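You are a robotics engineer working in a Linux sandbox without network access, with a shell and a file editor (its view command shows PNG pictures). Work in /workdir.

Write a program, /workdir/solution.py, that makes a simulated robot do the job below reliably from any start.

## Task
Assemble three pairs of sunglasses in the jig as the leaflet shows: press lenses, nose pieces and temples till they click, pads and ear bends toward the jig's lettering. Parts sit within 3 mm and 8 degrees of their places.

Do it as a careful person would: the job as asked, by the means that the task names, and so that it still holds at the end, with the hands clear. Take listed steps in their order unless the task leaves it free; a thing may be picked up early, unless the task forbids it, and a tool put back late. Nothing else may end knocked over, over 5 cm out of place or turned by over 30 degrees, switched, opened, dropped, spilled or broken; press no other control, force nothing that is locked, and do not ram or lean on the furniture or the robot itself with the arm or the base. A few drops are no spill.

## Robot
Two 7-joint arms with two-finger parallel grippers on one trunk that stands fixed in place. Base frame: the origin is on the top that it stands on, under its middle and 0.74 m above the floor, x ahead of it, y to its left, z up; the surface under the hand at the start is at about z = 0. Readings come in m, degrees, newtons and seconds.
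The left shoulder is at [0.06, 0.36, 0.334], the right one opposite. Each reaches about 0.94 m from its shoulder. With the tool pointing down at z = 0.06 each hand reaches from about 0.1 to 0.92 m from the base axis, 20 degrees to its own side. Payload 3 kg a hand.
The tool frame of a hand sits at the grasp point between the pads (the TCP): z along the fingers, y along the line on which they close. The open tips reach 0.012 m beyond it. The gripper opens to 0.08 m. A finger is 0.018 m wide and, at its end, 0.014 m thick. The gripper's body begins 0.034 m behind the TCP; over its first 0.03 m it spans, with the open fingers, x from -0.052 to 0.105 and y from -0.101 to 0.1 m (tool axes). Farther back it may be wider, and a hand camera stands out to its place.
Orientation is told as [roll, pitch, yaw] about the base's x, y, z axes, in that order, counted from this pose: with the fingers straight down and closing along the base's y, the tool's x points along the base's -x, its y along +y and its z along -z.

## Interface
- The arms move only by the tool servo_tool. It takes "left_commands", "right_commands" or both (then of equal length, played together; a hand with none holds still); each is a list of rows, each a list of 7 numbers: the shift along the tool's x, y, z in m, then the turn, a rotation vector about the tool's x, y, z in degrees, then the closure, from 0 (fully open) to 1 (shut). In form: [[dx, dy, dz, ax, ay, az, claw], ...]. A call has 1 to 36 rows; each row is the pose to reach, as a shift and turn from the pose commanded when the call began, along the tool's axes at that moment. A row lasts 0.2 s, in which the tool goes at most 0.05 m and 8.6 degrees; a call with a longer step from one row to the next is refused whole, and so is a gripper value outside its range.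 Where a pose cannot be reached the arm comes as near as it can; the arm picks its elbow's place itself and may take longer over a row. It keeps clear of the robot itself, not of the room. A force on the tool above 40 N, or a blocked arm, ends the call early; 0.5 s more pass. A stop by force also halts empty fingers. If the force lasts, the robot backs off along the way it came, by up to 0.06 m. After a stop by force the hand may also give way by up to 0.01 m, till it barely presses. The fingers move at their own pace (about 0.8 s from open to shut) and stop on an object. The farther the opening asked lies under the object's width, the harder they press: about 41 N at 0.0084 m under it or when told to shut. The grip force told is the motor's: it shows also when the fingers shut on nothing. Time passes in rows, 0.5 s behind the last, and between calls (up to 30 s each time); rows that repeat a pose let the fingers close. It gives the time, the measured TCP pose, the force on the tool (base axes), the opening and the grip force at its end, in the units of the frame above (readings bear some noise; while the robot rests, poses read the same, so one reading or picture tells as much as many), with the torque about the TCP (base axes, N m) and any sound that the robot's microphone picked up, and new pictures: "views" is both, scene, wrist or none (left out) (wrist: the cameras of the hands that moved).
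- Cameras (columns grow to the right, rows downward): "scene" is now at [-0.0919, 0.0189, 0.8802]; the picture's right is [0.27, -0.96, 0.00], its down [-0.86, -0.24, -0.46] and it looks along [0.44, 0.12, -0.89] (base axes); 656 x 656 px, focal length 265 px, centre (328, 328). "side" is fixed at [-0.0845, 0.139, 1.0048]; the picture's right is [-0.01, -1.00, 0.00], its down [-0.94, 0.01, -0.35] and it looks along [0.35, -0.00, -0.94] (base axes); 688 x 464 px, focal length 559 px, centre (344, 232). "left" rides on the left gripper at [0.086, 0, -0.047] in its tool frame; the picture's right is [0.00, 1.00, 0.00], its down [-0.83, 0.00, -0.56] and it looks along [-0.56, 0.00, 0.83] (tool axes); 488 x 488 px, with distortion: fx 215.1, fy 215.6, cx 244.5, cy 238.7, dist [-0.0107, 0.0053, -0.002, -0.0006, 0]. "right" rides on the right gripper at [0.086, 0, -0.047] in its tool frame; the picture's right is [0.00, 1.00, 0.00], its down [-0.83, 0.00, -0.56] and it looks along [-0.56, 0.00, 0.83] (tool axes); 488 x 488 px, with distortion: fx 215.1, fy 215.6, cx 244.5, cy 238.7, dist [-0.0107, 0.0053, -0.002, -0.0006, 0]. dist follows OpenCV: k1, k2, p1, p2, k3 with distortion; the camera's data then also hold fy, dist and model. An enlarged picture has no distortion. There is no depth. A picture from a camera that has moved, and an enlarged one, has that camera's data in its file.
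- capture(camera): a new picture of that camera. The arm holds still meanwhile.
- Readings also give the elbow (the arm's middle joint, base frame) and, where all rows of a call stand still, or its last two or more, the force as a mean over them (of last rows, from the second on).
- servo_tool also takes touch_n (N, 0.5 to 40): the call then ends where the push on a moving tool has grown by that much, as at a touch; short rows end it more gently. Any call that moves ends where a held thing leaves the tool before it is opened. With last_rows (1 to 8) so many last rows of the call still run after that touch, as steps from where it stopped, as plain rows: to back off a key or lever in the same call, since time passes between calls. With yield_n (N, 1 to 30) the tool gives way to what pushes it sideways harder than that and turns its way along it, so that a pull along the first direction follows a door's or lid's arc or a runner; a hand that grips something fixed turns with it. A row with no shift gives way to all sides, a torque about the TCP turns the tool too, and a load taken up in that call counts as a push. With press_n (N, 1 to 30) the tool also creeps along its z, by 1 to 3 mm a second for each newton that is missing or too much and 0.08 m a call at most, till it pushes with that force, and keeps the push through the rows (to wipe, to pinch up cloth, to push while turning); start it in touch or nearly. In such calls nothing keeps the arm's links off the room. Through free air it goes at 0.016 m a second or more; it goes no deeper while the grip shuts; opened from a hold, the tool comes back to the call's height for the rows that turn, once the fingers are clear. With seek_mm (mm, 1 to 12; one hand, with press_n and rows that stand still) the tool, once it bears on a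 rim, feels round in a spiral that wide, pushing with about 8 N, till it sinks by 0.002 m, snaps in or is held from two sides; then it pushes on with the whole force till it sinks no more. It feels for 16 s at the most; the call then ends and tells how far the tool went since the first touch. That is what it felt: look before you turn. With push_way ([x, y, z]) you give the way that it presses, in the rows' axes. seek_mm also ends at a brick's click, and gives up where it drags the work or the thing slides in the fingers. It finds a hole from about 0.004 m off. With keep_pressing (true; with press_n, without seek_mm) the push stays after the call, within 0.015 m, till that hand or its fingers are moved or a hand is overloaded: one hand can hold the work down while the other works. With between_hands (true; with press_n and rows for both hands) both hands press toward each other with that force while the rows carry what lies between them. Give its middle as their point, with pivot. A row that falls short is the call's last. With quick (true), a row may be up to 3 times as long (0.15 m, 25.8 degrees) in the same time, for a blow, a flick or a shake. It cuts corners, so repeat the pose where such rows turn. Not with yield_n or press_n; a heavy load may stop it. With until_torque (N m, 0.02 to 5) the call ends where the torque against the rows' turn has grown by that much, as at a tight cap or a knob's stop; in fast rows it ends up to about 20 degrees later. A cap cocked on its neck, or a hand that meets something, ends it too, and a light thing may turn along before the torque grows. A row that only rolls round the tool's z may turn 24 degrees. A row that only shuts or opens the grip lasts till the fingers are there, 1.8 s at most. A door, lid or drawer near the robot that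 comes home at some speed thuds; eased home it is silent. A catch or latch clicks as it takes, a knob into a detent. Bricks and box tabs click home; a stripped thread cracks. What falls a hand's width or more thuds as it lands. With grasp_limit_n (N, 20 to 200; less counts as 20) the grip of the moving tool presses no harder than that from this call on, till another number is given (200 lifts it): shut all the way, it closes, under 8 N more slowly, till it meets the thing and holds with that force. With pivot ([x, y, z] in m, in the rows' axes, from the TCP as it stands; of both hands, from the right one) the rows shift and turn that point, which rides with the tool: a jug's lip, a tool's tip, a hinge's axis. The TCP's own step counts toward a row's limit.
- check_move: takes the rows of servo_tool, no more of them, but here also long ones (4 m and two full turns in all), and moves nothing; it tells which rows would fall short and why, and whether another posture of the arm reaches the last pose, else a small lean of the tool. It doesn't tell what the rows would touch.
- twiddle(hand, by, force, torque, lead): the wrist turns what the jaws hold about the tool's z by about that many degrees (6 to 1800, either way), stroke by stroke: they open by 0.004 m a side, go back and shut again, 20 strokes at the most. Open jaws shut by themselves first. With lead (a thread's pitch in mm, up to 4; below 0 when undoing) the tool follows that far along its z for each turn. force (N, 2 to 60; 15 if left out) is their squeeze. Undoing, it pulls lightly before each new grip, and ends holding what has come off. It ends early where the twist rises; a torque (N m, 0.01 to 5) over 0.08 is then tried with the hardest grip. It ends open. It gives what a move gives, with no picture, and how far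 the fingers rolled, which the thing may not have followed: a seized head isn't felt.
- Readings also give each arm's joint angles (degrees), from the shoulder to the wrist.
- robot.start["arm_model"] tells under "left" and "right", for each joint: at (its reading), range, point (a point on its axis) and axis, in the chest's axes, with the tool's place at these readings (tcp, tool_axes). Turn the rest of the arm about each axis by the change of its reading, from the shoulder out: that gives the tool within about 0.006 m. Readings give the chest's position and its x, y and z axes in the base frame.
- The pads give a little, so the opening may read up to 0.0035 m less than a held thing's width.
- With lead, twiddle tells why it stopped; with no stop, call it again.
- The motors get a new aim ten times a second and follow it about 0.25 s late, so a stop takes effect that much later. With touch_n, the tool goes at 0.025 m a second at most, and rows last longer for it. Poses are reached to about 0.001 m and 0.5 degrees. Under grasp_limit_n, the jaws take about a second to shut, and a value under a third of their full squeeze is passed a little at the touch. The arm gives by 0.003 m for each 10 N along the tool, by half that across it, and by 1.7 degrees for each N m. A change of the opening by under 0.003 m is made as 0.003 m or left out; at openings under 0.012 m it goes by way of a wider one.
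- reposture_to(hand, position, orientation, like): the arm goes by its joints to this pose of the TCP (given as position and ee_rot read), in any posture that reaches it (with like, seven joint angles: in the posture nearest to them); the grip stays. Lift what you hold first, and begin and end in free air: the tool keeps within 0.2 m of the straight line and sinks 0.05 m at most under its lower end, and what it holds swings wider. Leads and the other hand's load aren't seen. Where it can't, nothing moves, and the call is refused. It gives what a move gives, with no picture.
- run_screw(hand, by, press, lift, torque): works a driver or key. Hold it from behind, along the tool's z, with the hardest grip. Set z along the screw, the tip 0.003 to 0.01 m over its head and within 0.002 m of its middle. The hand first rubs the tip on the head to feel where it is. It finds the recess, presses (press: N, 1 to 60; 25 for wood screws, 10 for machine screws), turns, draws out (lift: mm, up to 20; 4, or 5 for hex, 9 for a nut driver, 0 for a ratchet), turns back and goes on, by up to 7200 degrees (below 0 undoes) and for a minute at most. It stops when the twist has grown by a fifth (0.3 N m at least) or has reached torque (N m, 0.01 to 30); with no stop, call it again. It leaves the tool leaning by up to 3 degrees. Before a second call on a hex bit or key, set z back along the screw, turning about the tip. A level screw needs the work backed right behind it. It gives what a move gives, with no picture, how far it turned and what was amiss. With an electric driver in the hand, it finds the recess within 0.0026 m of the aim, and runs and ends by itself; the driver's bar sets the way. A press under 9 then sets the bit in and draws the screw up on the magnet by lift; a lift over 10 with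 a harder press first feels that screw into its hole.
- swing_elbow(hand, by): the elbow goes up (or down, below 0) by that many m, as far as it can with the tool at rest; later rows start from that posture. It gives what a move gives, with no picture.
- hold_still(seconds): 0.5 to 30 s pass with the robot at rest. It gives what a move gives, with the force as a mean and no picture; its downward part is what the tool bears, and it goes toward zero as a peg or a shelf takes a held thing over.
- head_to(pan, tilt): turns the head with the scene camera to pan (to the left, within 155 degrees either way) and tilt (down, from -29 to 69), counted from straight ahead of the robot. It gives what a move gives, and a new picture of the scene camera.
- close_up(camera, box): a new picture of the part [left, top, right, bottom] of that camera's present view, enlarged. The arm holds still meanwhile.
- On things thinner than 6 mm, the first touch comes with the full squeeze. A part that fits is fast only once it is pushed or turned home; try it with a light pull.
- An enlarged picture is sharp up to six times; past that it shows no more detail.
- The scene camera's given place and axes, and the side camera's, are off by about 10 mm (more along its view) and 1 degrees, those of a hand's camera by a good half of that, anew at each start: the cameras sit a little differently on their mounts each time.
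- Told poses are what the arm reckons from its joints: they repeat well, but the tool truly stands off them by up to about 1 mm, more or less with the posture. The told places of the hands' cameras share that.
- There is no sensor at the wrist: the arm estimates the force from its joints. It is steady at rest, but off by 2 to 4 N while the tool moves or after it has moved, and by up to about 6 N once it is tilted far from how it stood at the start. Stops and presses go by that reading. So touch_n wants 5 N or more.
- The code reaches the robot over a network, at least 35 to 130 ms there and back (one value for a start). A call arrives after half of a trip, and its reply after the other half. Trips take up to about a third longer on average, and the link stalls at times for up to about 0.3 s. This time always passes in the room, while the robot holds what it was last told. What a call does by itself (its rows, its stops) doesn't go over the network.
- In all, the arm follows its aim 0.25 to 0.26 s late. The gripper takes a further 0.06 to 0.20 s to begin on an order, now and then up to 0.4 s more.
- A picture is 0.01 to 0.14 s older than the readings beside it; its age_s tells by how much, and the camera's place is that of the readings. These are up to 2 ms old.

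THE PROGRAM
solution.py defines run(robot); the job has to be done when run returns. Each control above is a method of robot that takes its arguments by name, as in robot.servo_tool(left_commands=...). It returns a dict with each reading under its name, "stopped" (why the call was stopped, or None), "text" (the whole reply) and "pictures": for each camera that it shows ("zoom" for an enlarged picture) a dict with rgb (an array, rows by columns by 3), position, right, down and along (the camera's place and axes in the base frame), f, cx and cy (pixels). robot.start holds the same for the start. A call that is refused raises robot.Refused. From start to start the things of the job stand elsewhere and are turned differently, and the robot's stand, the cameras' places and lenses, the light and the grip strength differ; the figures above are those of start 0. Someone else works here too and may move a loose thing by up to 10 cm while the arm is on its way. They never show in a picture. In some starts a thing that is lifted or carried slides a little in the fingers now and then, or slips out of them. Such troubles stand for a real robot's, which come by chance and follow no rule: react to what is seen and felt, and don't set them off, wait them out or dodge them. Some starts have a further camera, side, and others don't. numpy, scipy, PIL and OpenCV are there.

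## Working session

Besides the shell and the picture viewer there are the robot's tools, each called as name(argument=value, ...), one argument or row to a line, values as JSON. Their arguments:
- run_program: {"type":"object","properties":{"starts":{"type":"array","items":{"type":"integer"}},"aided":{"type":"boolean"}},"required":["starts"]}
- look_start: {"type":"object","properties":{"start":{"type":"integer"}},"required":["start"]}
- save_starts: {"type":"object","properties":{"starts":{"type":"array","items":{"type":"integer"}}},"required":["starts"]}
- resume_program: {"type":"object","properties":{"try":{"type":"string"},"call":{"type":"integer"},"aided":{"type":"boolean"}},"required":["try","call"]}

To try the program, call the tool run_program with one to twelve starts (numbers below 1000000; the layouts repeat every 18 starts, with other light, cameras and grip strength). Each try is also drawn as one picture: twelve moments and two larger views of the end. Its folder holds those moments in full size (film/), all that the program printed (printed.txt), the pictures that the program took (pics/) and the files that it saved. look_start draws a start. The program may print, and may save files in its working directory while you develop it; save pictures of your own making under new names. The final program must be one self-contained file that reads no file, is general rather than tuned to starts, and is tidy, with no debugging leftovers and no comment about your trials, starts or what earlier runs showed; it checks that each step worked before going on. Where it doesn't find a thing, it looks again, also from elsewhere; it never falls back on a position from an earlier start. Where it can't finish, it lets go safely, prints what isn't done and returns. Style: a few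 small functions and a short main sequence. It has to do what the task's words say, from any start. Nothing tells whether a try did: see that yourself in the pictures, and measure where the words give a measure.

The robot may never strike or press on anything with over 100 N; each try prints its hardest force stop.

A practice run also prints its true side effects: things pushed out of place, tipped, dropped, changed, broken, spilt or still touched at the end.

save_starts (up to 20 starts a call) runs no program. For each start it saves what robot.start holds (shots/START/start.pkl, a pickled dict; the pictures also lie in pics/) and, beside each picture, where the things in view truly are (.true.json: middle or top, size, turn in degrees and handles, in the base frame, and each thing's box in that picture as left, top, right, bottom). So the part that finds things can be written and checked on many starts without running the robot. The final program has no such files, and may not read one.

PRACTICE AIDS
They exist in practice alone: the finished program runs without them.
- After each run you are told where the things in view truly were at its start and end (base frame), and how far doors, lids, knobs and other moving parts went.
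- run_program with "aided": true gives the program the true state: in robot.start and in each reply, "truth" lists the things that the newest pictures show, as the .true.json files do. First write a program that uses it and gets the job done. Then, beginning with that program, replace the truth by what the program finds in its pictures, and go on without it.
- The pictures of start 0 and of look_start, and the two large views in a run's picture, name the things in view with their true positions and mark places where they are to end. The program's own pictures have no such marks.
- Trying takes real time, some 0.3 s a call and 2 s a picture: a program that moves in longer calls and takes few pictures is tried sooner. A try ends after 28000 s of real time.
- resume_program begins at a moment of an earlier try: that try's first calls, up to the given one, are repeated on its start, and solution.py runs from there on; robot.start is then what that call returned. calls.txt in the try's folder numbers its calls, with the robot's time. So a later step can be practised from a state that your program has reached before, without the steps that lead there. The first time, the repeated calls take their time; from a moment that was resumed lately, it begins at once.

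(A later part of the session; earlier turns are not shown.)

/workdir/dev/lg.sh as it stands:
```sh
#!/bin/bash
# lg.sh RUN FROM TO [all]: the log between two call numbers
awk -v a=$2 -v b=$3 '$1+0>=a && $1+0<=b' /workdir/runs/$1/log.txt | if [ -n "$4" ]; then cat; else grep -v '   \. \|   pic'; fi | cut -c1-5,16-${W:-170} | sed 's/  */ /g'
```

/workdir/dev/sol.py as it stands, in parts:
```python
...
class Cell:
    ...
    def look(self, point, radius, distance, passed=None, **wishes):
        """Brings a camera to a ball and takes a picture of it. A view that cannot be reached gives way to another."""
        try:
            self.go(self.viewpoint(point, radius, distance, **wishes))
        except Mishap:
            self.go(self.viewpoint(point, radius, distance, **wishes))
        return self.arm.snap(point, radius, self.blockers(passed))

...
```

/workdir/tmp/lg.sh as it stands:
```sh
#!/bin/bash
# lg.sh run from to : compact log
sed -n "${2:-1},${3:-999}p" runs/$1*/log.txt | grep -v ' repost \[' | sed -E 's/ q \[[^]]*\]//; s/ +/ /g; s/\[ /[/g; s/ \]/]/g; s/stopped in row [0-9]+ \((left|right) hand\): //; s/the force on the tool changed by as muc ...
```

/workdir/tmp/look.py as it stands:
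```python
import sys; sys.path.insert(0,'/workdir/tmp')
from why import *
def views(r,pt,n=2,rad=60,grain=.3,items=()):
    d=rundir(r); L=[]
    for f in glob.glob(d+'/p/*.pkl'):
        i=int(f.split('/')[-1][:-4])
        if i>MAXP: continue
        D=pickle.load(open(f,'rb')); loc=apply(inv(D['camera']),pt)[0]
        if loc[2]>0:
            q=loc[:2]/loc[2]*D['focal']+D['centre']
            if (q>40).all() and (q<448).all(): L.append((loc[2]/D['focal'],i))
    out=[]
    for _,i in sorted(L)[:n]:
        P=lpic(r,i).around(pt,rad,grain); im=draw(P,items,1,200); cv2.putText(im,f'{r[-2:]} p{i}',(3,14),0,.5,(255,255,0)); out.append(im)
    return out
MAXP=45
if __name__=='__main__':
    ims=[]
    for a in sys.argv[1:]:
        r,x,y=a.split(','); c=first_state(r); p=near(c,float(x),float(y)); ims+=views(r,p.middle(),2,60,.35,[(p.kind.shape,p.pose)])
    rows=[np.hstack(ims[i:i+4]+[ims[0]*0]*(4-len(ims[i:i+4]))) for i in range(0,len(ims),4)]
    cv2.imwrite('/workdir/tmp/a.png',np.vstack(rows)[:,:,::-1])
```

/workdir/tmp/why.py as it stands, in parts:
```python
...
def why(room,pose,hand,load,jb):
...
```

run_program(
  starts=[18,19,20,21,22,23,24,25,28,29,34,35],
  aided=true,
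)

```text
start 18: the program ran to its end; ended at 812 s after 455 calls; force stops 3, the hardest at 40 N; side effects: none; picture: runs/024_start18/film.png
truly, at the start (base frame, m): black sunglass front middle [0.489, 0.165, 0.011], turned 92.0 degrees; red sunglass front middle [0.39, 0.154, 0.022], turned -84.0 degrees; cream sunglass front middle [0.385, -0.006, 0.019], turned -36.0 degrees; square green lens middle [0.292, -0.149, 0.024], turned -89.0 degrees; black click-in temple middle [0.385, 0.373, 0.078], turned 180.0 degrees; square green lens middle [0.293, -0.212, 0.024], turned -90.0 degrees; black click-in temple middle [0.345, 0.373, 0.078], turned 180.0 degrees; nose piece middle [0.151, 0.03, 0.005], turned -77.0 degrees; round brown lens middle [0.437, -0.14, 0.024], turned -90.0 degrees; red click-in temple middle [0.305, 0.373, 0.078], turned 180.0 degrees; round brown lens middle [0.429, -0.205, 0.024], turned -87.0 degrees; red click-in temple middle [0.265, 0.373, 0.078], turned 180.0 degrees; nose piece middle [0.192, 0.089, 0.005], turned 111.0 degrees; oval blue lens middle [0.365, -0.14, 0.024], turned -90.0 degrees; cream click-in temple middle [0.465, 0.373, 0.078], turned 180.0 degrees; oval blue lens middle [0.364, -0.225, 0.023], turned -93.0 degrees
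truly, at the end (base frame, m): black sunglass front middle [0.437, 0.02, 0.019], turned -90.0 degrees; red sunglass front middle [0.365, 0.02, 0.019], turned -90.0 degrees; cream sunglass front middle [0.293, 0.02, 0.019], turned -90.0 degrees; square green lens middle [0.437, 0.053, 0.016], turned -90.0 degrees; black click-in temple middle [0.385, 0.373, 0.078], turned 180.0 degrees; square green lens middle [0.437, -0.021, 0.02], turned -93.0 degrees; black click-in temple middle [0.345, 0.373, 0.078], turned 180.0 degrees; nose piece middle [0.151, 0.03, 0.005], turned -77.0 degrees; round brown lens middle [0.365, -0.013, 0.016], turned -107.0 degrees; red click-in temple middle [0.305, 0.373, 0.078], turned 180.0 degrees; round brown lens middle [0.365, 0.053, 0.016], turned -108.0 degrees; red click-in temple middle [0.265, 0.373, 0.078], turned 180.0 degrees; nose piece middle [0.192, 0.089, 0.005], turned 111.0 degrees; oval blue lens middle [0.293, -0.013, 0.016], turned -90.0 degrees; cream click-in temple middle [0.465, 0.373, 0.078], turned 180.0 degrees; oval blue lens middle [0.293, 0.053, 0.016], turned -88.0 degrees
Stopped: gave up on a green lens.
Not done: green lens of the black pair, nose piece of the cream pair, nose piece of the re

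start 19: the program ran to its end; ended at 1220 s after 706 calls; force stops 1, the hardest at 40 N; side effects: none; picture: runs/024_start19/film.png
truly, at the start (base frame, m): black sunglass front middle [0.397, 0.026, 0.022], turned -68.0 degrees; red sunglass front middle [0.205, 0.12, 0.006], turned 100.0 degrees; cream sunglass front middle [0.226, 0.375, 0.009], turned -94.0 degrees; square green lens middle [0.301, -0.147, 0.024], turned -92.0 degrees; black click-in temple middle [0.385, 0.373, 0.078], turned 180.0 degrees; square green lens middle [0.292, -0.225, 0.023], turned -88.0 degrees; black click-in temple middle [0.345, 0.373, 0.078], turned 180.0 degrees; nose piece middle [0.199, -0.21, 0.005], turned -112.0 degrees; round brown lens middle [0.437, -0.14, 0.024], turned -90.0 degrees; red click-in temple middle [0.305, 0.373, 0.078], turned 180.0 degrees; round brown lens middle [0.427, -0.208, 0.024], turned -97.0 degrees; red click-in temple middle [0.265, 0.373, 0.078], turned 180.0 degrees; nose piece middle [0.499, -0.336, 0.005], turned 30.0 degrees; oval blue lens middle [0.365, -0.14, 0.024], turned -90.0 degrees; cream click-in temple middle [0.465, 0.373, 0.078], turned 180.0 degrees; oval blue lens middle [0.363, -0.21, 0.024], turned -83.0 degrees
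truly, at the end (base frame, m): black sunglass front middle [0.437, 0.02, 0.019], turned -90.0 degrees; red sunglass front middle [0.365, 0.02, 0.019], turned -90.0 degrees; cream sunglass front middle [0.293, 0.02, 0.019], turned -90.0 degrees; square green lens middle [0.437, -0.013, 0.016], turned -90.0 degrees; black click-in temple middle [0.431, 0.087, 0.091], turned -91.0 degrees; square green lens middle [0.437, 0.053, 0.016], turned -90.0 degrees; black click-in temple middle [0.43, -0.046, 0.091], turned -92.0 degrees; nose piece middle [0.368, 0.02, 0.024], turned -90.0 degrees; round brown lens middle [0.365, 0.053, 0.016], turned -132.0 degrees; red click-in temple middle [0.359, 0.087, 0.091], turned -91.0 degrees; round brown lens middle [0.365, -0.013, 0.016], turned -114.0 degrees; red click-in temple middle [0.359, -0.046, 0.091], turned -91.0 degrees; nose piece middle [0.296, 0.02, 0.024], turned -90.0 degrees; oval blue lens middle [0.293, -0.013, 0.016], turned -91.0 degrees; cream click-in temple middle [0.287, 0.087, 0.091], turned -90.0 degrees; oval blue lens middle [0.293, 0.053, 0.016], turned -92.0 degrees
All three pairs are assembled.

start 20: the program ran to its end; ended at 1161 s after 660 calls; force stops 1, the hardest at 40 N; side effects: none; picture: runs/024_start20/film.png
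truly, at the start (base frame, m): black sunglass front middle [0.552, 0.309, 0.006], turned 143.0 degrees; red sunglass front middle [0.319, 0.097, 0.02], turned -82.0 degrees; cream sunglass front middle [0.436, 0.148, 0.024], turned -96.0 degrees; square green lens middle [0.298, -0.237, 0.024], turned -82.0 degrees; black click-in temple middle [0.385, 0.273, 0.078], turned 180.0 degrees; square green lens middle [0.293, -0.312, 0.024], turned -90.0 degrees; black click-in temple middle [0.345, 0.273, 0.078], turned 180.0 degrees; nose piece middle [0.3, -0.168, 0.013], turned -48.0 degrees; round brown lens middle [0.43, -0.247, 0.024], turned -84.0 degrees; red click-in temple middle [0.305, 0.273, 0.078], turned 180.0 degrees; round brown lens middle [0.434, -0.313, 0.024], turned -87.0 degrees; red click-in temple middle [0.265, 0.273, 0.078], turned 180.0 degrees; nose piece middle [0.281, -0.393, 0.014], turned 112.0 degrees; oval blue lens middle [0.365, -0.24, 0.024], turned -90.0 degrees; cream click-in temple middle [0.465, 0.273, 0.078], turned 180.0 degrees; oval blue lens middle [0.361, -0.314, 0.024], turned -90.0 degrees
truly, at the end (base frame, m): black sunglass front middle [0.437, -0.08, 0.019], turned -90.0 degrees; red sunglass front middle [0.365, -0.08, 0.019], turned -90.0 degrees; cream sunglass front middle [0.293, -0.08, 0.019], turned -90.0 degrees; square green lens middle [0.437, -0.047, 0.016], turned -90.0 degrees; black click-in temple middle [0.385, 0.273, 0.078], turned 180.0 degrees; square green lens middle [0.437, -0.113, 0.016], turned -90.0 degrees; black click-in temple middle [0.345, 0.273, 0.078], turned 180.0 degrees; nose piece middle [0.296, -0.081, 0.024], turned -88.0 degrees; round brown lens middle [0.365, -0.113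, 0.016], turned -121.0 degrees; red click-in temple middle [0.305, 0.273, 0.078], turned 180.0 degrees; round brown lens middle [0.365, -0.047, 0.016], turned -124.0 degrees; red click-in temple middle [0.265, 0.273, 0.078], turned 180.0 degrees; nose piece middle [0.368, -0.08, 0.024], turned -89.0 degrees; oval blue lens middle [0.293, -0.113, 0.016], turned -89.0 degrees; cream click-in temple middle [0.465, 0.273, 0.078], turned 180.0 degrees; oval blue lens middle [0.293, -0.047, 0.016], turned -90.0 degrees
Stopped: gave up on a nose piece.
Not done: nose piece of the black pair, cream temple of the cream pair, cream temple of th

start 21: the program ran to its end; ended at 1229 s after 722 calls; force stops 2, the hardest at 40 N; side effects: none; picture: runs/024_start21/film.png
truly, at the start (base frame, m): black sunglass front middle [0.26, 0.025, 0.012], turned -180.0 degrees; red sunglass front middle [0.28, -0.064, 0.019], turned -165.0 degrees; cream sunglass front middle [0.177, 0.204, 0.006], turned 105.0 degrees; square green lens middle [0.293, -0.24, 0.024], turned -90.0 degrees; black click-in temple middle [0.385, 0.273, 0.078], turned 180.0 degrees; square green lens middle [0.293, -0.312, 0.024], turned -90.0 degrees; black click-in temple middle [0.345, 0.273, 0.078], turned 180.0 degrees; nose piece middle [0.163, -0.165, 0.005], turned -71.0 degrees; round brown lens middle [0.437, -0.24, 0.024], turned -90.0 degrees; red click-in temple middle [0.305, 0.273, 0.078], turned 180.0 degrees; round brown lens middle [0.433, -0.319, 0.024], turned -89.0 degrees; red click-in temple middle [0.265, 0.273, 0.078], turned 180.0 degrees; nose piece middle [0.501, -0.193, 0.005], turned 49.0 degrees; oval blue lens middle [0.365, -0.24, 0.024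], turned -90.0 degrees; cream click-in temple middle [0.465, 0.273, 0.078], turned 180.0 degrees; oval blue lens middle [0.36, -0.316, 0.024], turned -93.0 degrees
truly, at the end (base frame, m): black sunglass front middle [0.437, -0.08, 0.019], turned -90.0 degrees; red sunglass front middle [0.365, -0.08, 0.019], turned -90.0 degrees; cream sunglass front middle [0.293, -0.08, 0.019], turned -90.0 degrees; square green lens middle [0.437, -0.047, 0.016], turned -90.0 degrees; black click-in temple middle [0.43, -0.013, 0.091], turned -90.0 degrees; square green lens middle [0.437, -0.113, 0.016], turned 89.0 degrees; black click-in temple middle [0.43, -0.146, 0.091], turned -90.0 degrees; nose piece middle [0.368, -0.08, 0.024], turned -90.0 degrees; round brown lens middle [0.365, -0.113, 0.016], turned -93.0 degrees; red click-in temple middle [0.359, -0.013, 0.091], turned -90.0 degrees; round brown lens middle [0.365, -0.047, 0.016], turned -105.0 degrees; red click-in temple middle [0.359, -0.146, 0.091], turned -90.0 degrees; nose piece middle [0.439, -0.08, 0.024], turned -91.0 degrees; oval blue lens middle [0.293, -0.113, 0.016], turned -89.0 degrees; cream click-in temple middle [0.287, -0.013, 0.091], turned -90.0 degrees; oval blue lens middle [0.293, -0.047, 0.016], turned 91.0 degrees
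All three pairs are assembled.

start 22: the program ran to its end; ended at 1366 s after 785 calls; force stops 2, the hardest at 40 N; side effects: none; picture: runs/024_start22/film.png
truly, at the start (base frame, m): black sunglass front middle [0.187, 0.215, 0.006], turned 30.0 degrees; red sunglass front middle [0.246, 0.101, 0.016], turned -162.0 degrees; cream sunglass front middle [0.444, -0.028, 0.019], turned 4.0 degrees; square green lens middle [0.297, -0.134, 0.024], turned -91.0 degrees; black click-in temple middle [0.385, 0.373, 0.078], turned 180.0 degrees; square green lens middle [0.289, -0.215, 0.024], turned -92.0 degrees; black click-in temple middle [0.345, 0.373, 0.078], turned 180.0 degrees; nose piece middle [0.319, -0.273, 0.011], turned -121.0 degrees; round brown lens middle [0.437, -0.14, 0.024], turned -90.0 degrees; red click-in temple middle [0.305, 0.373, 0.078], turned 180.0 degrees; round brown lens middle [0.437, -0.212, 0.024], turned -90.0 degrees; red click-in temple middle [0.265, 0.373, 0.078], turned 180.0 degrees; nose piece middle [0.4, 0.051, 0.013], turned 179.0 degrees; oval blue lens middle [0.365, -0.14, 0.024], turned -90.0 degrees; cream click-in temple middle [0.465, 0.373, 0.078], turned 180.0 degrees; oval blue lens middle [0.365, -0.21, 0.024], turned -91.0 degrees
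truly, at the end (base frame, m): black sunglass front middle [0.437, 0.02, 0.019], turned -90.0 degrees; red sunglass front middle [0.365, 0.02, 0.019], turned -90.0 degrees; cream sunglass front middle [0.293, 0.02, 0.019], turned -90.0 degrees; square green lens middle [0.437, -0.013, 0.016], turned -90.0 degrees; black click-in temple middle [0.431, 0.087, 0.091], turned -90.0 degrees; square green lens middle [0.437, 0.053, 0.016], turned -91.0 degrees; black click-in temple middle [0.431, -0.046, 0.091], turned -90.0 degrees; nose piece middle [0.368, 0.02, 0.024], turned -88.0 degrees; round brown lens middle [0.365, -0.013, 0.016], turned -89.0 degrees; red click-in temple middle [0.359, -0.046, 0.091], turned -90.0 degrees; round brown lens middle [0.365, 0.053, 0.016], turned -92.0 degrees; red click-in temple middle [0.359, 0.087, 0.091], turned -90.0 degrees; nose piece middle [0.44, 0.02, 0.024], turned -89.0 degrees; oval blue lens middle [0.293, -0.013, 0.016], turned -91.0 degrees; cream click-in temple middle [0.287, 0.086, 0.091], turned -90.0 degrees; oval blue lens middle [0.293, 0.053, 0.016], turned -90.0 degrees
All three pairs are assembled.

start 23: the program ran to its end; ended at 63 s after 35 calls; force stops 0; side effects: none; picture: runs/024_start23/film.png
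truly, at the start (base frame, m): black sunglass front middle [0.123, -0.06, 0.006], turned -93.0 degrees; red sunglass front middle [0.241, -0.028, 0.023], turned -153.0 degrees; cream sunglass front middle [0.364, 0.159, 0.024], turned -164.0 degrees; square green lens middle [0.24, -0.246, 0.024], turned -84.0 degrees; black click-in temple middle [0.335, 0.273, 0.078], turned -180.0 degrees; square green lens middle [0.238, -0.339, 0.016], turned -87.0 degrees; black click-in temple middle [0.295, 0.273, 0.078], turned -180.0 degrees; nose piece middle [0.275, -0.445, 0.005], turned 23.0 degrees; round brown lens middle [0.387, -0.24, 0.024], turned -90.0 degrees; red click-in temple middle [0.255, 0.273, 0.078], turned -180.0 degrees; round brown lens middle [0.387, -0.305, 0.024], turned -89.0 degrees; red click-in temple middle [0.215, 0.273, 0.078], turned -180.0 degrees; nose piece middle [0.359, -0.486, 0.005], turned -6.0 degrees; oval blue lens middle [0.314, -0.243, 0.024], turned -90.0 degrees; cream click-in temple middle [0.415, 0.273, 0.078], turned -180.0 degrees; oval blue lens middle [0.315, -0.312, 0.024], turned -90.0 degrees
truly, at the end (base frame, m): black sunglass front middle [0.123, -0.06, 0.006], turned -93.0 degrees; red sunglass front middle [0.241, -0.028, 0.023], turned -153.0 degrees; cream sunglass front middle [0.364, 0.159, 0.024], turned -164.0 degrees; square green lens middle [0.24, -0.246, 0.024], turned -84.0 degrees; black click-in temple middle [0.335, 0.273, 0.078], turned -180.0 degrees; square green lens middle [0.238, -0.339, 0.016], turned -87.0 degrees; black click-in temple middle [0.295, 0.273, 0.078], turned -180.0 degrees; nose piece middle [0.275, -0.445, 0.005], turned 23.0 degrees; round brown lens middle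 [0.387, -0.24, 0.024], turned -90.0 degrees; red click-in temple middle [0.255, 0.273, 0.078], turned -180.0 degrees; round brown lens middle [0.387, -0.305, 0.024], turned -89.0 degrees; red click-in temple middle [0.215, 0.273, 0.078], turned -180.0 degrees; nose piece middle [0.359, -0.486, 0.005], turned -6.0 degrees; oval blue lens middle [0.314, -0.243, 0.024], turned -90.0 degrees; cream click-in temple middle [0.415, 0.273, 0.078], turned -180.0 degrees; oval blue lens middle [0.315, -0.312, 0.024], turned -90.0 degrees
Stopped: no camera can be brought to a place.
Not done: cream front of the cream pair, red front of the red pair, black front of the bla

start 24: the program ran to its end; ended at 1590 s after 844 calls; force stops 0; side effects: none; picture: runs/024_start24/film.png
truly, at the start (base frame, m): black sunglass front middle [0.165, 0.566, 0.006], turned -93.0 degrees; red sunglass front middle [0.359, 0.328, 0.024], turned -47.0 degrees; cream sunglass front middle [0.323, 0.147, 0.019], turned -33.0 degrees; square green lens middle [0.239, 0.015, 0.024], turned -86.0 degrees; black click-in temple middle [0.335, 0.523, 0.078], turned -180.0 degrees; square green lens middle [0.245, -0.053, 0.024], turned -92.0 degrees; black click-in temple middle [0.295, 0.523, 0.078], turned -180.0 degrees; nose piece middle [0.493, -0.152, 0.005], turned 148.0 degrees; round brown lens middle [0.387, 0.01, 0.024], turned -90.0 degrees; red click-in temple middle [0.255, 0.523, 0.078], turned -180.0 degrees; round brown lens middle [0.387, -0.062, 0.024], turned -90.0 degrees; red click-in temple middle [0.215, 0.523, 0.078], turned -180.0 degrees; nose piece middle [0.183, 0.141, 0.007], turned 66.0 degrees; oval blue lens middle [0.315, 0.01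, 0.024], turned -90.0 degrees; cream click-in temple middle [0.415, 0.523, 0.078], turned -180.0 degrees; oval blue lens middle [0.315, -0.062, 0.024], turned -90.0 degrees
truly, at the end (base frame, m): black sunglass front middle [0.387, 0.17, 0.019], turned -90.0 degrees; red sunglass front middle [0.315, 0.17, 0.019], turned -90.0 degrees; cream sunglass front middle [0.243, 0.17, 0.019], turned -90.0 degrees; square green lens middle [0.231, 0.63, 0.002], turned 90.0 degrees; black click-in temple middle [0.335, 0.523, 0.078], turned -180.0 degrees; square green lens middle [0.551, 0.63, 0.002], turned -90.0 degrees; black click-in temple middle [0.295, 0.523, 0.078], turned -180.0 degrees; nose piece middle [0.493, -0.152, 0.005], turned 148.0 degrees; round brown lens middle [0.315, 0.203, 0.016], turned -131.0 degrees; red click-in temple middle [0.255, 0.523, 0.078], turned -180.0 degrees; round brown lens middle [0.315, 0.137, 0.016], turned -110.0 degrees; red click-in temple middle [0.215, 0.523, 0.078], turned -180.0 degrees; nose piece middle [0.183, 0.141, 0.007], turned 66.0 degrees; oval blue lens middle [0.243, 0.203, 0.016], turned 90.0 degrees; cream click-in temple middle [0.415, 0.523, 0.078], turned -180.0 degrees; oval blue lens middle [0.243, 0.137, 0.016], turned 88.0 degrees
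Stopped: gave up on a green lens.
Not done: green lens of the black pair, green lens of the black pair, nose piece of the cr

start 25: the program ran to its end; ended at 57 s after 34 calls; force stops 0; side effects: none; picture: runs/024_start25/film.png
truly, at the start (base frame, m): black sunglass front middle [0.193, 0.278, 0.006], turned 71.0 degrees; red sunglass front middle [0.348, 0.229, 0.024], turned 162.0 degrees; cream sunglass front middle [0.326, 0.001, 0.019], turned -19.0 degrees; square green lens middle [0.293, -0.14, 0.024], turned -90.0 degrees; black click-in temple middle [0.385, 0.373, 0.078], turned -180.0 degrees; square green lens middle [0.296, -0.205, 0.024], turned -90.0 degrees; black click-in temple middle [0.345, 0.373, 0.078], turned -180.0 degrees; nose piece middle [0.254, -0.345, 0.005], turned 109.0 degrees; round brown lens middle [0.437, -0.14, 0.024], turned -90.0 degrees; red click-in temple middle [0.305, 0.373, 0.078], turned -180.0 degrees; round brown lens middle [0.437, -0.212, 0.024], turned -90.0 degrees; red click-in temple middle [0.265, 0.373, 0.078], turned -180.0 degrees; nose piece middle [0.143, -0.162, 0.005], turned 134.0 degrees; oval blue lens middle [0.365, -0.14, 0.024], turned -90.0 degrees; cream click-in temple middle [0.465, 0.373, 0.078], turned -180.0 degrees; oval blue lens middle [0.369, -0.221, 0.024], turned -83.0 degrees
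truly, at the end (base frame, m): black sunglass front middle [0.193, 0.278, 0.006], turned 71.0 degrees; red sunglass front middle [0.348, 0.229, 0.024], turned 162.0 degrees; cream sunglass front middle [0.326, 0.001, 0.019], turned -19.0 degrees; square green lens middle [0.293, -0.14, 0.024], turned -90.0 degrees; black click-in temple middle [0.385, 0.373, 0.078], turned -180.0 degrees; square green lens middle [0.296, -0.205, 0.024], turned -90.0 degrees; black click-in temple middle [0.345, 0.373, 0.078], turned -180.0 degrees; nose piece middle [0.254, -0.345, 0.005], turned 109.0 degrees; round brown lens middle [0.437, -0.14, 0.024], turned -90.0 degrees; red click-in temple middle [0.305, 0.373, 0.078], turned -180.0 degrees; round brown lens middle [0.437, -0.212, 0.024], turned -90.0 degrees; red click-in temple middle [0.265, 0.373, 0.078], turned -180.0 degrees; nose piece middle [0.143, -0.162, 0.005], turned 134.0 degrees; oval blue lens middle [0.365, -0.14, 0.024], turned -90.0 degrees; cream click-in temple middle [0.465, 0.373, 0.078], turned -180.0 degrees; oval blue lens middle [0.369, -0.221, 0.024], turned -83.0 degrees
Stopped: no camera can be brought to a place.
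Not done: cream front of the cream pair, red front of the red pair, black front of the bla

start 28: the program ran to its end; ended at 1174 s after 653 calls; force stops 0; side effects: none; picture: runs/024_start28/film.png
truly, at the start (base frame, m): black sunglass front middle [0.127, 0.637, 0.006], turned -106.0 degrees; red sunglass front middle [0.256, 0.236, 0.023], turned -39.0 degrees; cream sunglass front middle [0.251, 0.438, 0.024], turned -99.0 degrees; square green lens middle [0.247, 0.119, 0.024], turned -91.0 degrees; black click-in temple middle [0.335, 0.623, 0.078], turned -180.0 degrees; square green lens middle [0.243, 0.038, 0.024], turned -90.0 degrees; black click-in temple middle [0.295, 0.623, 0.078], turned -180.0 degrees; nose piece middle [0.326, -0.107, 0.005], turned 104.0 degrees; round brown lens middle [0.387, 0.11, 0.024], turned -90.0 degrees; red click-in temple middle [0.255, 0.623, 0.078], turned -180.0 degrees; round brown lens middle [0.387, 0.044, 0.024], turned -92.0 degrees; red click-in temple middle [0.215, 0.623, 0.078], turned -180.0 degrees; nose piece middle [0.393, 0.245, 0.018], turned -150.0 degrees; oval blue lens middle [0.315, 0.11, 0.024], turned -90.0 degrees; cream click-in temple middle [0.415, 0.623, 0.078], turned -180.0 degrees; oval blue lens middle [0.315, 0.038, 0.024], turned -90.0 degrees
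truly, at the end (base frame, m): black sunglass front middle [0.387, 0.27, 0.019], turned -90.0 degrees; red sunglass front middle [0.315, 0.27, 0.019], turned -90.0 degrees; cream sunglass front middle [0.243, 0.27, 0.019], turned -90.0 degrees; square green lens middle [0.387, 0.237, 0.016], turned -90.0 degrees; black click-in temple middle [0.335, 0.623, 0.078], turned -180.0 degrees; square green lens middle [0.387, 0.303, 0.016], turned -90.0 degrees; black click-in temple middle [0.295, 0.623, 0.078], turned -180.0 degrees; nose piece middle [0.326, -0.107, 0.005], turned 104.0 degrees; round brown lens middle [0.315, 0.237, 0.016], turned -129.0 degrees; red click-in temple middle [0.255, 0.623, 0.078], turned -180.0 degrees; round brown lens middle [0.315, 0.303, 0.016], turned -97.0 degrees; red click-in temple middle [0.215, 0.623, 0.078], turned -180.0 degrees; nose piece middle [0.543, 0.571, 0.005], turned -89.0 degrees; oval blue lens middle [0.243, 0.237, 0.016], turned 89.0 degrees; cream click-in temple middle [0.415, 0.623, 0.078], turned -180.0 degrees; oval blue lens middle [0.548, 0.731, 0.002], turned 93.0 degrees
Stopped: gave up on a blue lens.
Not done: blue lens of the cream pair, nose piece of the cream pair, nose piece of the red

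start 29: the program ran to its end; ended at 64 s after 34 calls; force stops 0; side effects: none; picture: runs/024_start29/film.png
truly, at the start (base frame, m): black sunglass front middle [0.431, 0.078, 0.012], turned -180.0 degrees; red sunglass front middle [0.215, 0.016, 0.013], turned -163.0 degrees; cream sunglass front middle [0.245, 0.176, 0.011], turned 67.0 degrees; square green lens middle [0.293, -0.19, 0.024], turned -90.0 degrees; black click-in temple middle [0.385, 0.323, 0.078], turned -180.0 degrees; square green lens middle [0.299, -0.269, 0.024], turned -85.0 degrees; black click-in temple middle [0.345, 0.323, 0.078], turned -180.0 degrees; nose piece middle [0.404, -0.11, 0.013], turned -73.0 degrees; round brown lens middle [0.428, -0.192, 0.024], turned -90.0 degrees; red click-in temple middle [0.305, 0.323, 0.078], turned -180.0 degrees; round brown lens middle [0.438, -0.268, 0.024], turned -88.0 degrees; red click-in temple middle [0.265, 0.323, 0.078], turned -180.0 degrees; nose piece middle [0.285, -0.425, 0.005], turned 70.0 degrees; oval blue lens middle [0.365, -0.19, 0.024], turned -90.0 degrees; cream click-in temple middle [0.465, 0.323, 0.078], turned -180.0 degrees; oval blue lens middle [0.355, -0.27, 0.022], turned -77.0 degrees
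truly, at the end (base frame, m): black sunglass front middle [0.431, 0.078, 0.012], turned -180.0 degrees; red sunglass front middle [0.215, 0.016, 0.013], turned -163.0 degrees; cream sunglass front middle [0.245, 0.176, 0.011], turned 67.0 degrees; square green lens middle [0.293, -0.19, 0.024], turned -90.0 degrees; black click-in temple middle [0.385, 0.323, 0.078], turned -180.0 degrees; square green lens middle [0.299, -0.269, 0.024], turned -85.0 degrees; black click-in temple middle [0.345, 0.323, 0.078], turned -180.0 degrees; nose piece middle [0.404, -0.11, 0.013], turned -73.0 degrees; round brown lens middle [0.428, -0.192, 0.024], turned -90.0 degrees; red click-in temple middle [0.305, 0.323, 0.078], turned -180.0 degrees; round brown lens middle [0.438, -0.268, 0.024], turned -88.0 degrees; red click-in temple middle [0.265, 0.323, 0.078], turned -180.0 degrees; nose piece middle [0.285, -0.425, 0.005], turned 70.0 degrees; oval blue lens middle [0.365, -0.19, 0.024], turned -90.0 degrees; cream click-in temple middle [0.465, 0.323, 0.078], turned -180.0 degrees; oval blue lens middle [0.355, -0.27, 0.022], turned -77.0 degrees
Stopped: no camera can be brought to a place.
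Not done: cream front of the cream pair, red front of the red pair, black front of the bla

start 34: the program ran to its end; ended at 63 s after 34 calls; force stops 0; side effects: none; picture: runs/024_start34/film.png
truly, at the start (base frame, m): black sunglass front middle [0.332, -0.044, 0.022], turned 141.0 degrees; red sunglass front middle [0.43, 0.212, 0.024], turned -161.0 degrees; cream sunglass front middle [0.476, 0.063, 0.017], turned -53.0 degrees; square green lens middle [0.293, -0.19, 0.024], turned -90.0 degrees; black click-in temple middle [0.385, 0.323, 0.078], turned 180.0 degrees; square green lens middle [0.289, -0.267, 0.024], turned -87.0 degrees; black click-in temple middle [0.345, 0.323, 0.078], turned 180.0 degrees; nose piece middle [0.265, -0.344, 0.011], turned -91.0 degrees; round brown lens middle [0.428, -0.186, 0.024], turned -85.0 degrees; red click-in temple middle [0.305, 0.323, 0.078], turned 180.0 degrees; round brown lens middle [0.437, -0.262, 0.024], turned -90.0 degrees; red click-in temple middle [0.265, 0.323, 0.078], turned 180.0 degrees; nose piece middle [0.569, -0.283, 0.005], turned -135.0 degrees; oval blue lens middle [0.365, -0.19, 0.024], turned -90.0 degrees; cream click-in temple middle [0.465, 0.323, 0.078], turned 180.0 degrees; oval blue lens middle [0.374, -0.253, 0.023], turned -75.0 degrees
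truly, at the end (base frame, m): black sunglass front middle [0.332, -0.044, 0.022], turned 141.0 degrees; red sunglass front middle [0.43, 0.212, 0.024], turned -161.0 degrees; cream sunglass front middle [0.476, 0.063, 0.017], turned -53.0 degrees; square green lens middle [0.293, -0.19, 0.024], turned -90.0 degrees; black click-in temple middle [0.385, 0.323, 0.078], turned 180.0 degrees; square green lens middle [0.289, -0.267, 0.024], turned -87.0 degrees; black click-in temple middle [0.345, 0.323, 0.078], turned 180.0 degrees; nose piece middle [0.265, -0.344, 0.011], turned -91.0 degrees; round brown lens middle [0.428, -0.186, 0.024], turned -85.0 degrees; red click-in temple middle [0.305, 0.323, 0.078], turned 180.0 degrees; round brown lens middle [0.437, -0.262, 0.024], turned -90.0 degrees; red click-in temple middle [0.265, 0.323, 0.078], turned 180.0 degrees; nose piece middle [0.569, -0.283, 0.005], turned -135.0 degrees; oval blue lens middle [0.365, -0.19, 0.024], turned -90.0 degrees; cream click-in temple middle [0.465, 0.323, 0.078], turned 180.0 degrees; oval blue lens middle [0.374, -0.253, 0.023], turned -75.0 degrees
Stopped: no camera can be brought to a place.
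Not done: cream front of the cream pair, red front of the red pair, black front of the bla

start 35: the program ran to its end; ended at 1429 s after 820 calls; force stops 17, the hardest at 43 N; side effects: none; picture: runs/024_start35/film.png
truly, at the start (base frame, m): black sunglass front middle [0.233, -0.089, 0.014], turned 3.0 degrees; red sunglass front middle [0.375, 0.114, 0.024], turned 160.0 degrees; cream sunglass front middle [0.273, 0.362, 0.006], turned -178.0 degrees; square green lens middle [0.293, -0.24, 0.024], turned -90.0 degrees; black click-in temple middle [0.385, 0.273, 0.078], turned -180.0 degrees; square green lens middle [0.291, -0.325, 0.023], turned -89.0 degrees; black click-in temple middle [0.345, 0.273, 0.078], turned -180.0 degrees; nose piece middle [0.362, -0.104, 0.018], turned 82.0 degrees; round brown lens middle [0.437, -0.24, 0.024], turned -90.0 degrees; red click-in temple middle [0.305, 0.273, 0.078], turned -180.0 degrees; round brown lens middle [0.43, -0.308, 0.024], turned -90.0 degrees; red click-in temple middle [0.265, 0.273, 0.078], turned -180.0 degrees; nose piece middle [0.507, -0.22, 0.005], turned -19.0 degrees; oval blue lens middle [0.362, -0.237, 0.024], turned -91.0 degrees; cream click-in temple middle [0.465, 0.273, 0.078], turned -180.0 degrees; oval blue lens middle [0.364, -0.307, 0.024], turned -93.0 degrees
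truly, at the end (base frame, m): black sunglass front middle [0.437, -0.08, 0.019], turned -90.0 degrees; red sunglass front middle [0.365, -0.08, 0.019], turned -90.0 degrees; cream sunglass front middle [0.293, -0.08, 0.019], turned -90.0 degrees; square green lens middle [0.437, -0.113, 0.016], turned 90.0 degrees; black click-in temple middle [0.385, 0.273, 0.078], turned -180.0 degrees; square green lens middle [0.437, -0.047, 0.016], turned -90.0 degrees; black click-in temple middle [0.345, 0.273, 0.078], turned -180.0 degrees; nose piece middle [0.296, -0.08, 0.024], turned -91.0 degrees; round brown lens middle [0.365, -0.047, 0.016], turned -89.0 degrees; red click-in temple middle [0.305, 0.273, 0.078], turned -180.0 degrees; round brown lens middle [0.365, -0.113, 0.016], turned -108.0 degrees; red click-in temple middle [0.265, 0.273, 0.078], turned -180.0 degrees; nose piece middle [0.368, -0.079, 0.024], turned 87.0 degrees; oval blue lens middle [0.293, -0.047, 0.016], turned -90.0 degrees; cream click-in temple middle [0.465, 0.273, 0.078], turned -180.0 degrees; oval blue lens middle [0.293, -0.113, 0.016], turned -89.0 degrees
Stopped: gave up on a nose piece.
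Not done: nose piece of the red pair, cream temple of the cream pair, cream temple of the
```

View /workdir/runs/024_start21/film.png

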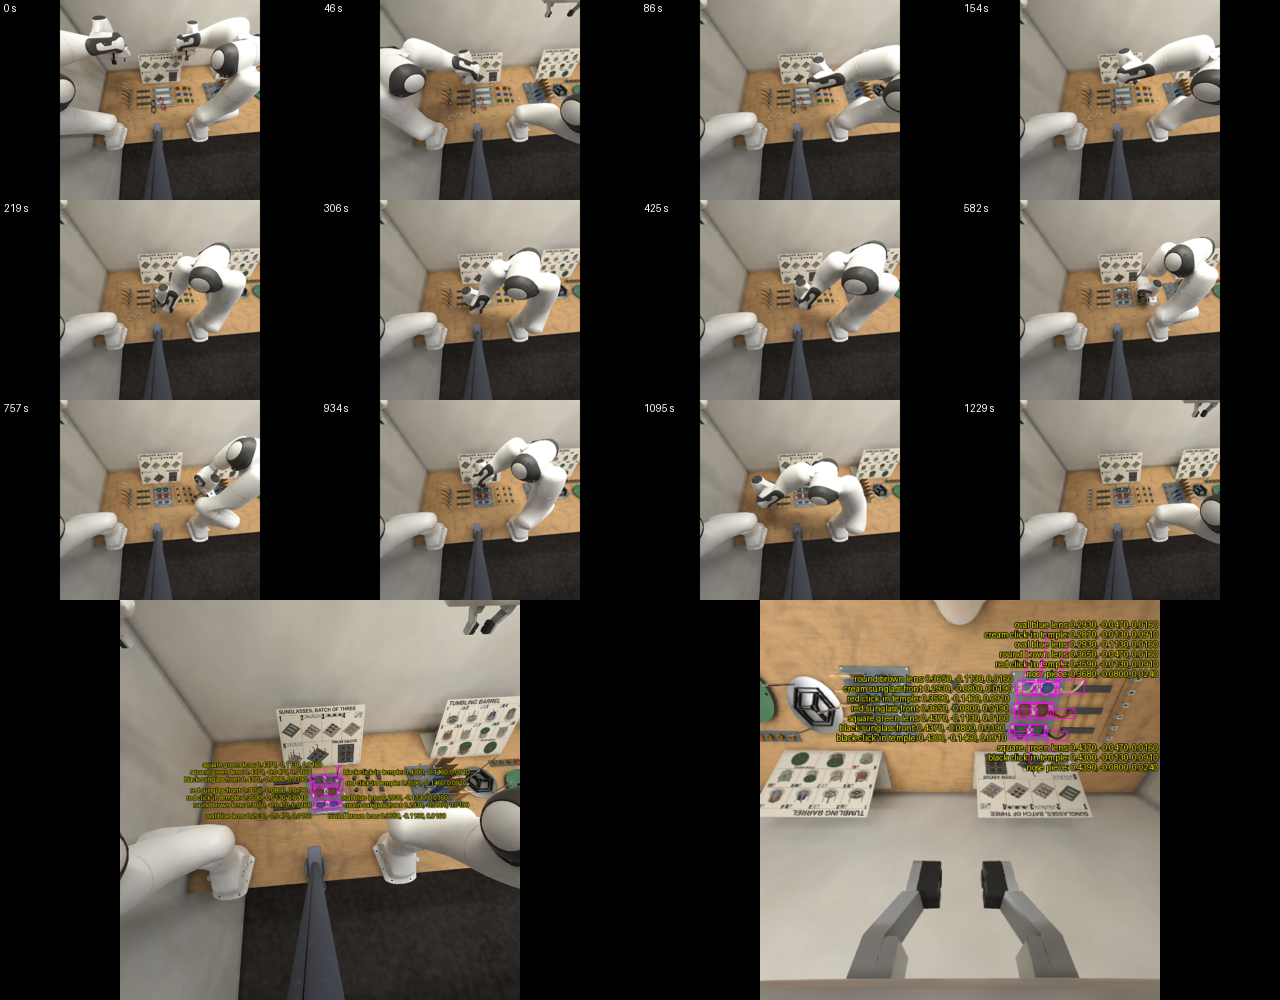

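```bash
cd /workdir
W=200 dev/lg.sh 024_start25 10 40 all | grep -v "pic" | tail -22; for s in 23 29 34; do W=150 dev/lg.sh 024_start$s 25 40 | tail -6; done
```

```text
 17 . repos l [444. 16.9 192.3] [ 0 0 180] F [0 1 1] w80.0 q[ 41 6 0 133 0 40 -138] 
 18 fit JIG [5] [-8.9 6.1 -1.8][-0.2 0.2 0.6] d [-8.9 6.1 -1.8 -0.2 0.2 0.6] sup 0.61
 19 . repos l [454.7 -70.7 166.2] [ 0 -15 135] F [1 1 1] w80.0 q[ 45 26 3 106 -1 64 -177] 
 20 fit JIG [6] [-5.5 9.2 -0.1][0.1 0.2 0.5] d [-5.5 9.2 -0.1 0.1 0.2 0.5] sup 0.58
 21 . repos l [ 367.8 -106.8 166.5] [ 0 -15 90] F [ 2 2 -1] w80.0 q[ 39 22 21 114 -18 60 -200] 
 22 fit JIG [7] [-0.4 8.8 -0.3][0.1 0.2 0.6] d [-0.4 8.8 -0.3 0.1 0.2 0.6] sup 0.53
 23 . repos l [417.2 -6.2 162.6] [ 0 -11 156] F [1 1 0] w80.0 q[ 31 14 14 127 1 51 -160] 
 24 . repos l [455.2 104.4 165.9] [ 0 -15 -135] F [ 1 -1 0] w80.0 q[ 23 5 7 140 22 42 -122] 
 25 fit JIG [8] [-9.3 3. 0.7][-0.5 -0.1 0.7] d [-9.3 3. 0.7 -0.5 -0.1 0.7] sup 0.34
 26 . repos l [414.9 51.8 173.7] [ -9 -3 -74] F [ 2 2 -1] w80.0 q[ 30 3 9 140 14 40 -47] 
 27 . repos l [366.9 4.4 182.4] [ -3 4 -15] F [2 2 0] w80.0 q[ 36 2 12 141 7 40 28] 
 28 . repos l [313.2 -36.8 192.6] [ 0 0 45] F [ 3 0 -1] w80.0 q[ 41 0 17 142 0 38 103] 
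 29 fit JIG [9] [ 3.1 4.9 -2.3][0.2 0.1 0.6] d [ 3.1 4.9 -2.3 0.2 0.1 0.6] sup 0.72
 30 . servo l [313.3 -36.6 192.4] [ 0 0 45] F [ 3 0 -1] w30.1 
 31 fit fingers [10] [-372.7 -22.2 2.2][0. 0.4 0.1] d [-0. -1. -0.3 0.1 0.5 -0.6] sup 0.66
 32 . servo l [313.3 -36.6 192.3] [ 0 0 45] F [ 3 0 -1] w80.0 
 32 CALIB left [4.34, -2.92, -4.9, 0.1, -0.22, 0.16] [364. 19.8 0.2][0. 0. 0.1] [166. 150.2 128.5]
 32 PRINT Stopped: no camera can be brought to a place.
 32 PRINT Not done: cream front of the cream pair, red front of the red pair, black front of the black pair, blue lens of the cream pair, blue lens of the cream pair, brown lens of the red
 33 . repos l [475.2 130.5 457.8] [ 1 -2 22] F [ 3 0 -1] w80.0 q[ 21 -16 8 117 0 78 51] 
 34 . repos l [349.7 360. 700.1] [0 0 0] F [ 2 0 -2] w80.0 q[ 0 -31 0 92 0 119 0] 
 34 END
 30 fit JIG [10] [ 7.8 0.3 -16.4][-0.2 0. 0.3] d [ 7.8 0.3 -16.4 -0.2 0. 0.3] sup 0.71
 32 fit fingers [11] [-306.1 79.6 15.6][0.3 0.2 0.4] d [-0.2 -0.3 -0.8 0.3 0.1 0.2] sup 0.59
 33 CALIB left [-2.53, 8.12, -13.09, -0.15, -0.09, 0.14] [315.1 -80.4 -0.1][ 0. 0. -0.1] [163. 157. 143.5]
 33 PRINT Stopped: no camera can be brought to a place.
 33 PRINT Not done: cream front of the cream pair, red front of the red pair, black front of the black pair, blue lens of the cream pair, 
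 35 END
 29 fit JIG [9] [ 6.8 3.2 -9.9][0.1 0.3 0.8] d [ 6.8 3.2 -9.9 0.1 0.3 0.8] sup 0.72
 31 fit fingers [10] [-370.8 23.7 10.5][-0.4 0.6 0. ] d [-1.4 0.6 -1. -0. 0.3 0.1] sup 0.63
 32 CALIB left [1.36, -2.3, -12.97, -0.62, -0.4, 0.11] [364.5 -29.7 1.7][ 0. 0. -0.] [148.2 145.2 134.2]
 32 PRINT Stopped: no camera can be brought to a place.
 32 PRINT Not done: cream front of the cream pair, red front of the red pair, black front of the black pair, blue lens of the cream pair, 
 34 END
 29 fit JIG [9] [ 1.6 -2.3 0.1][-0.3 0.3 0.4] d [ 1.6 -2.3 0.1 -0.3 0.3 0.4] sup 0.74
 31 fit fingers [10] [-359.1 28.8 -0.9][ 0.1 0.7 -0.1] d [-0.4 0.6 -0.9 0. 0.4 0.2] sup 0.60
 32 CALIB left [-1.62, -0.01, 1.79, -0.43, 0.03, 0.23] [364.9 -29.5 -0.1][0. 0. 0.1] [147.5 141.5 125. ]
 32 PRINT Stopped: no camera can be brought to a place.
 32 PRINT Not done: cream front of the cream pair, red front of the red pair, black front of the black pair, blue lens of the cream pair, 
 34 END
```

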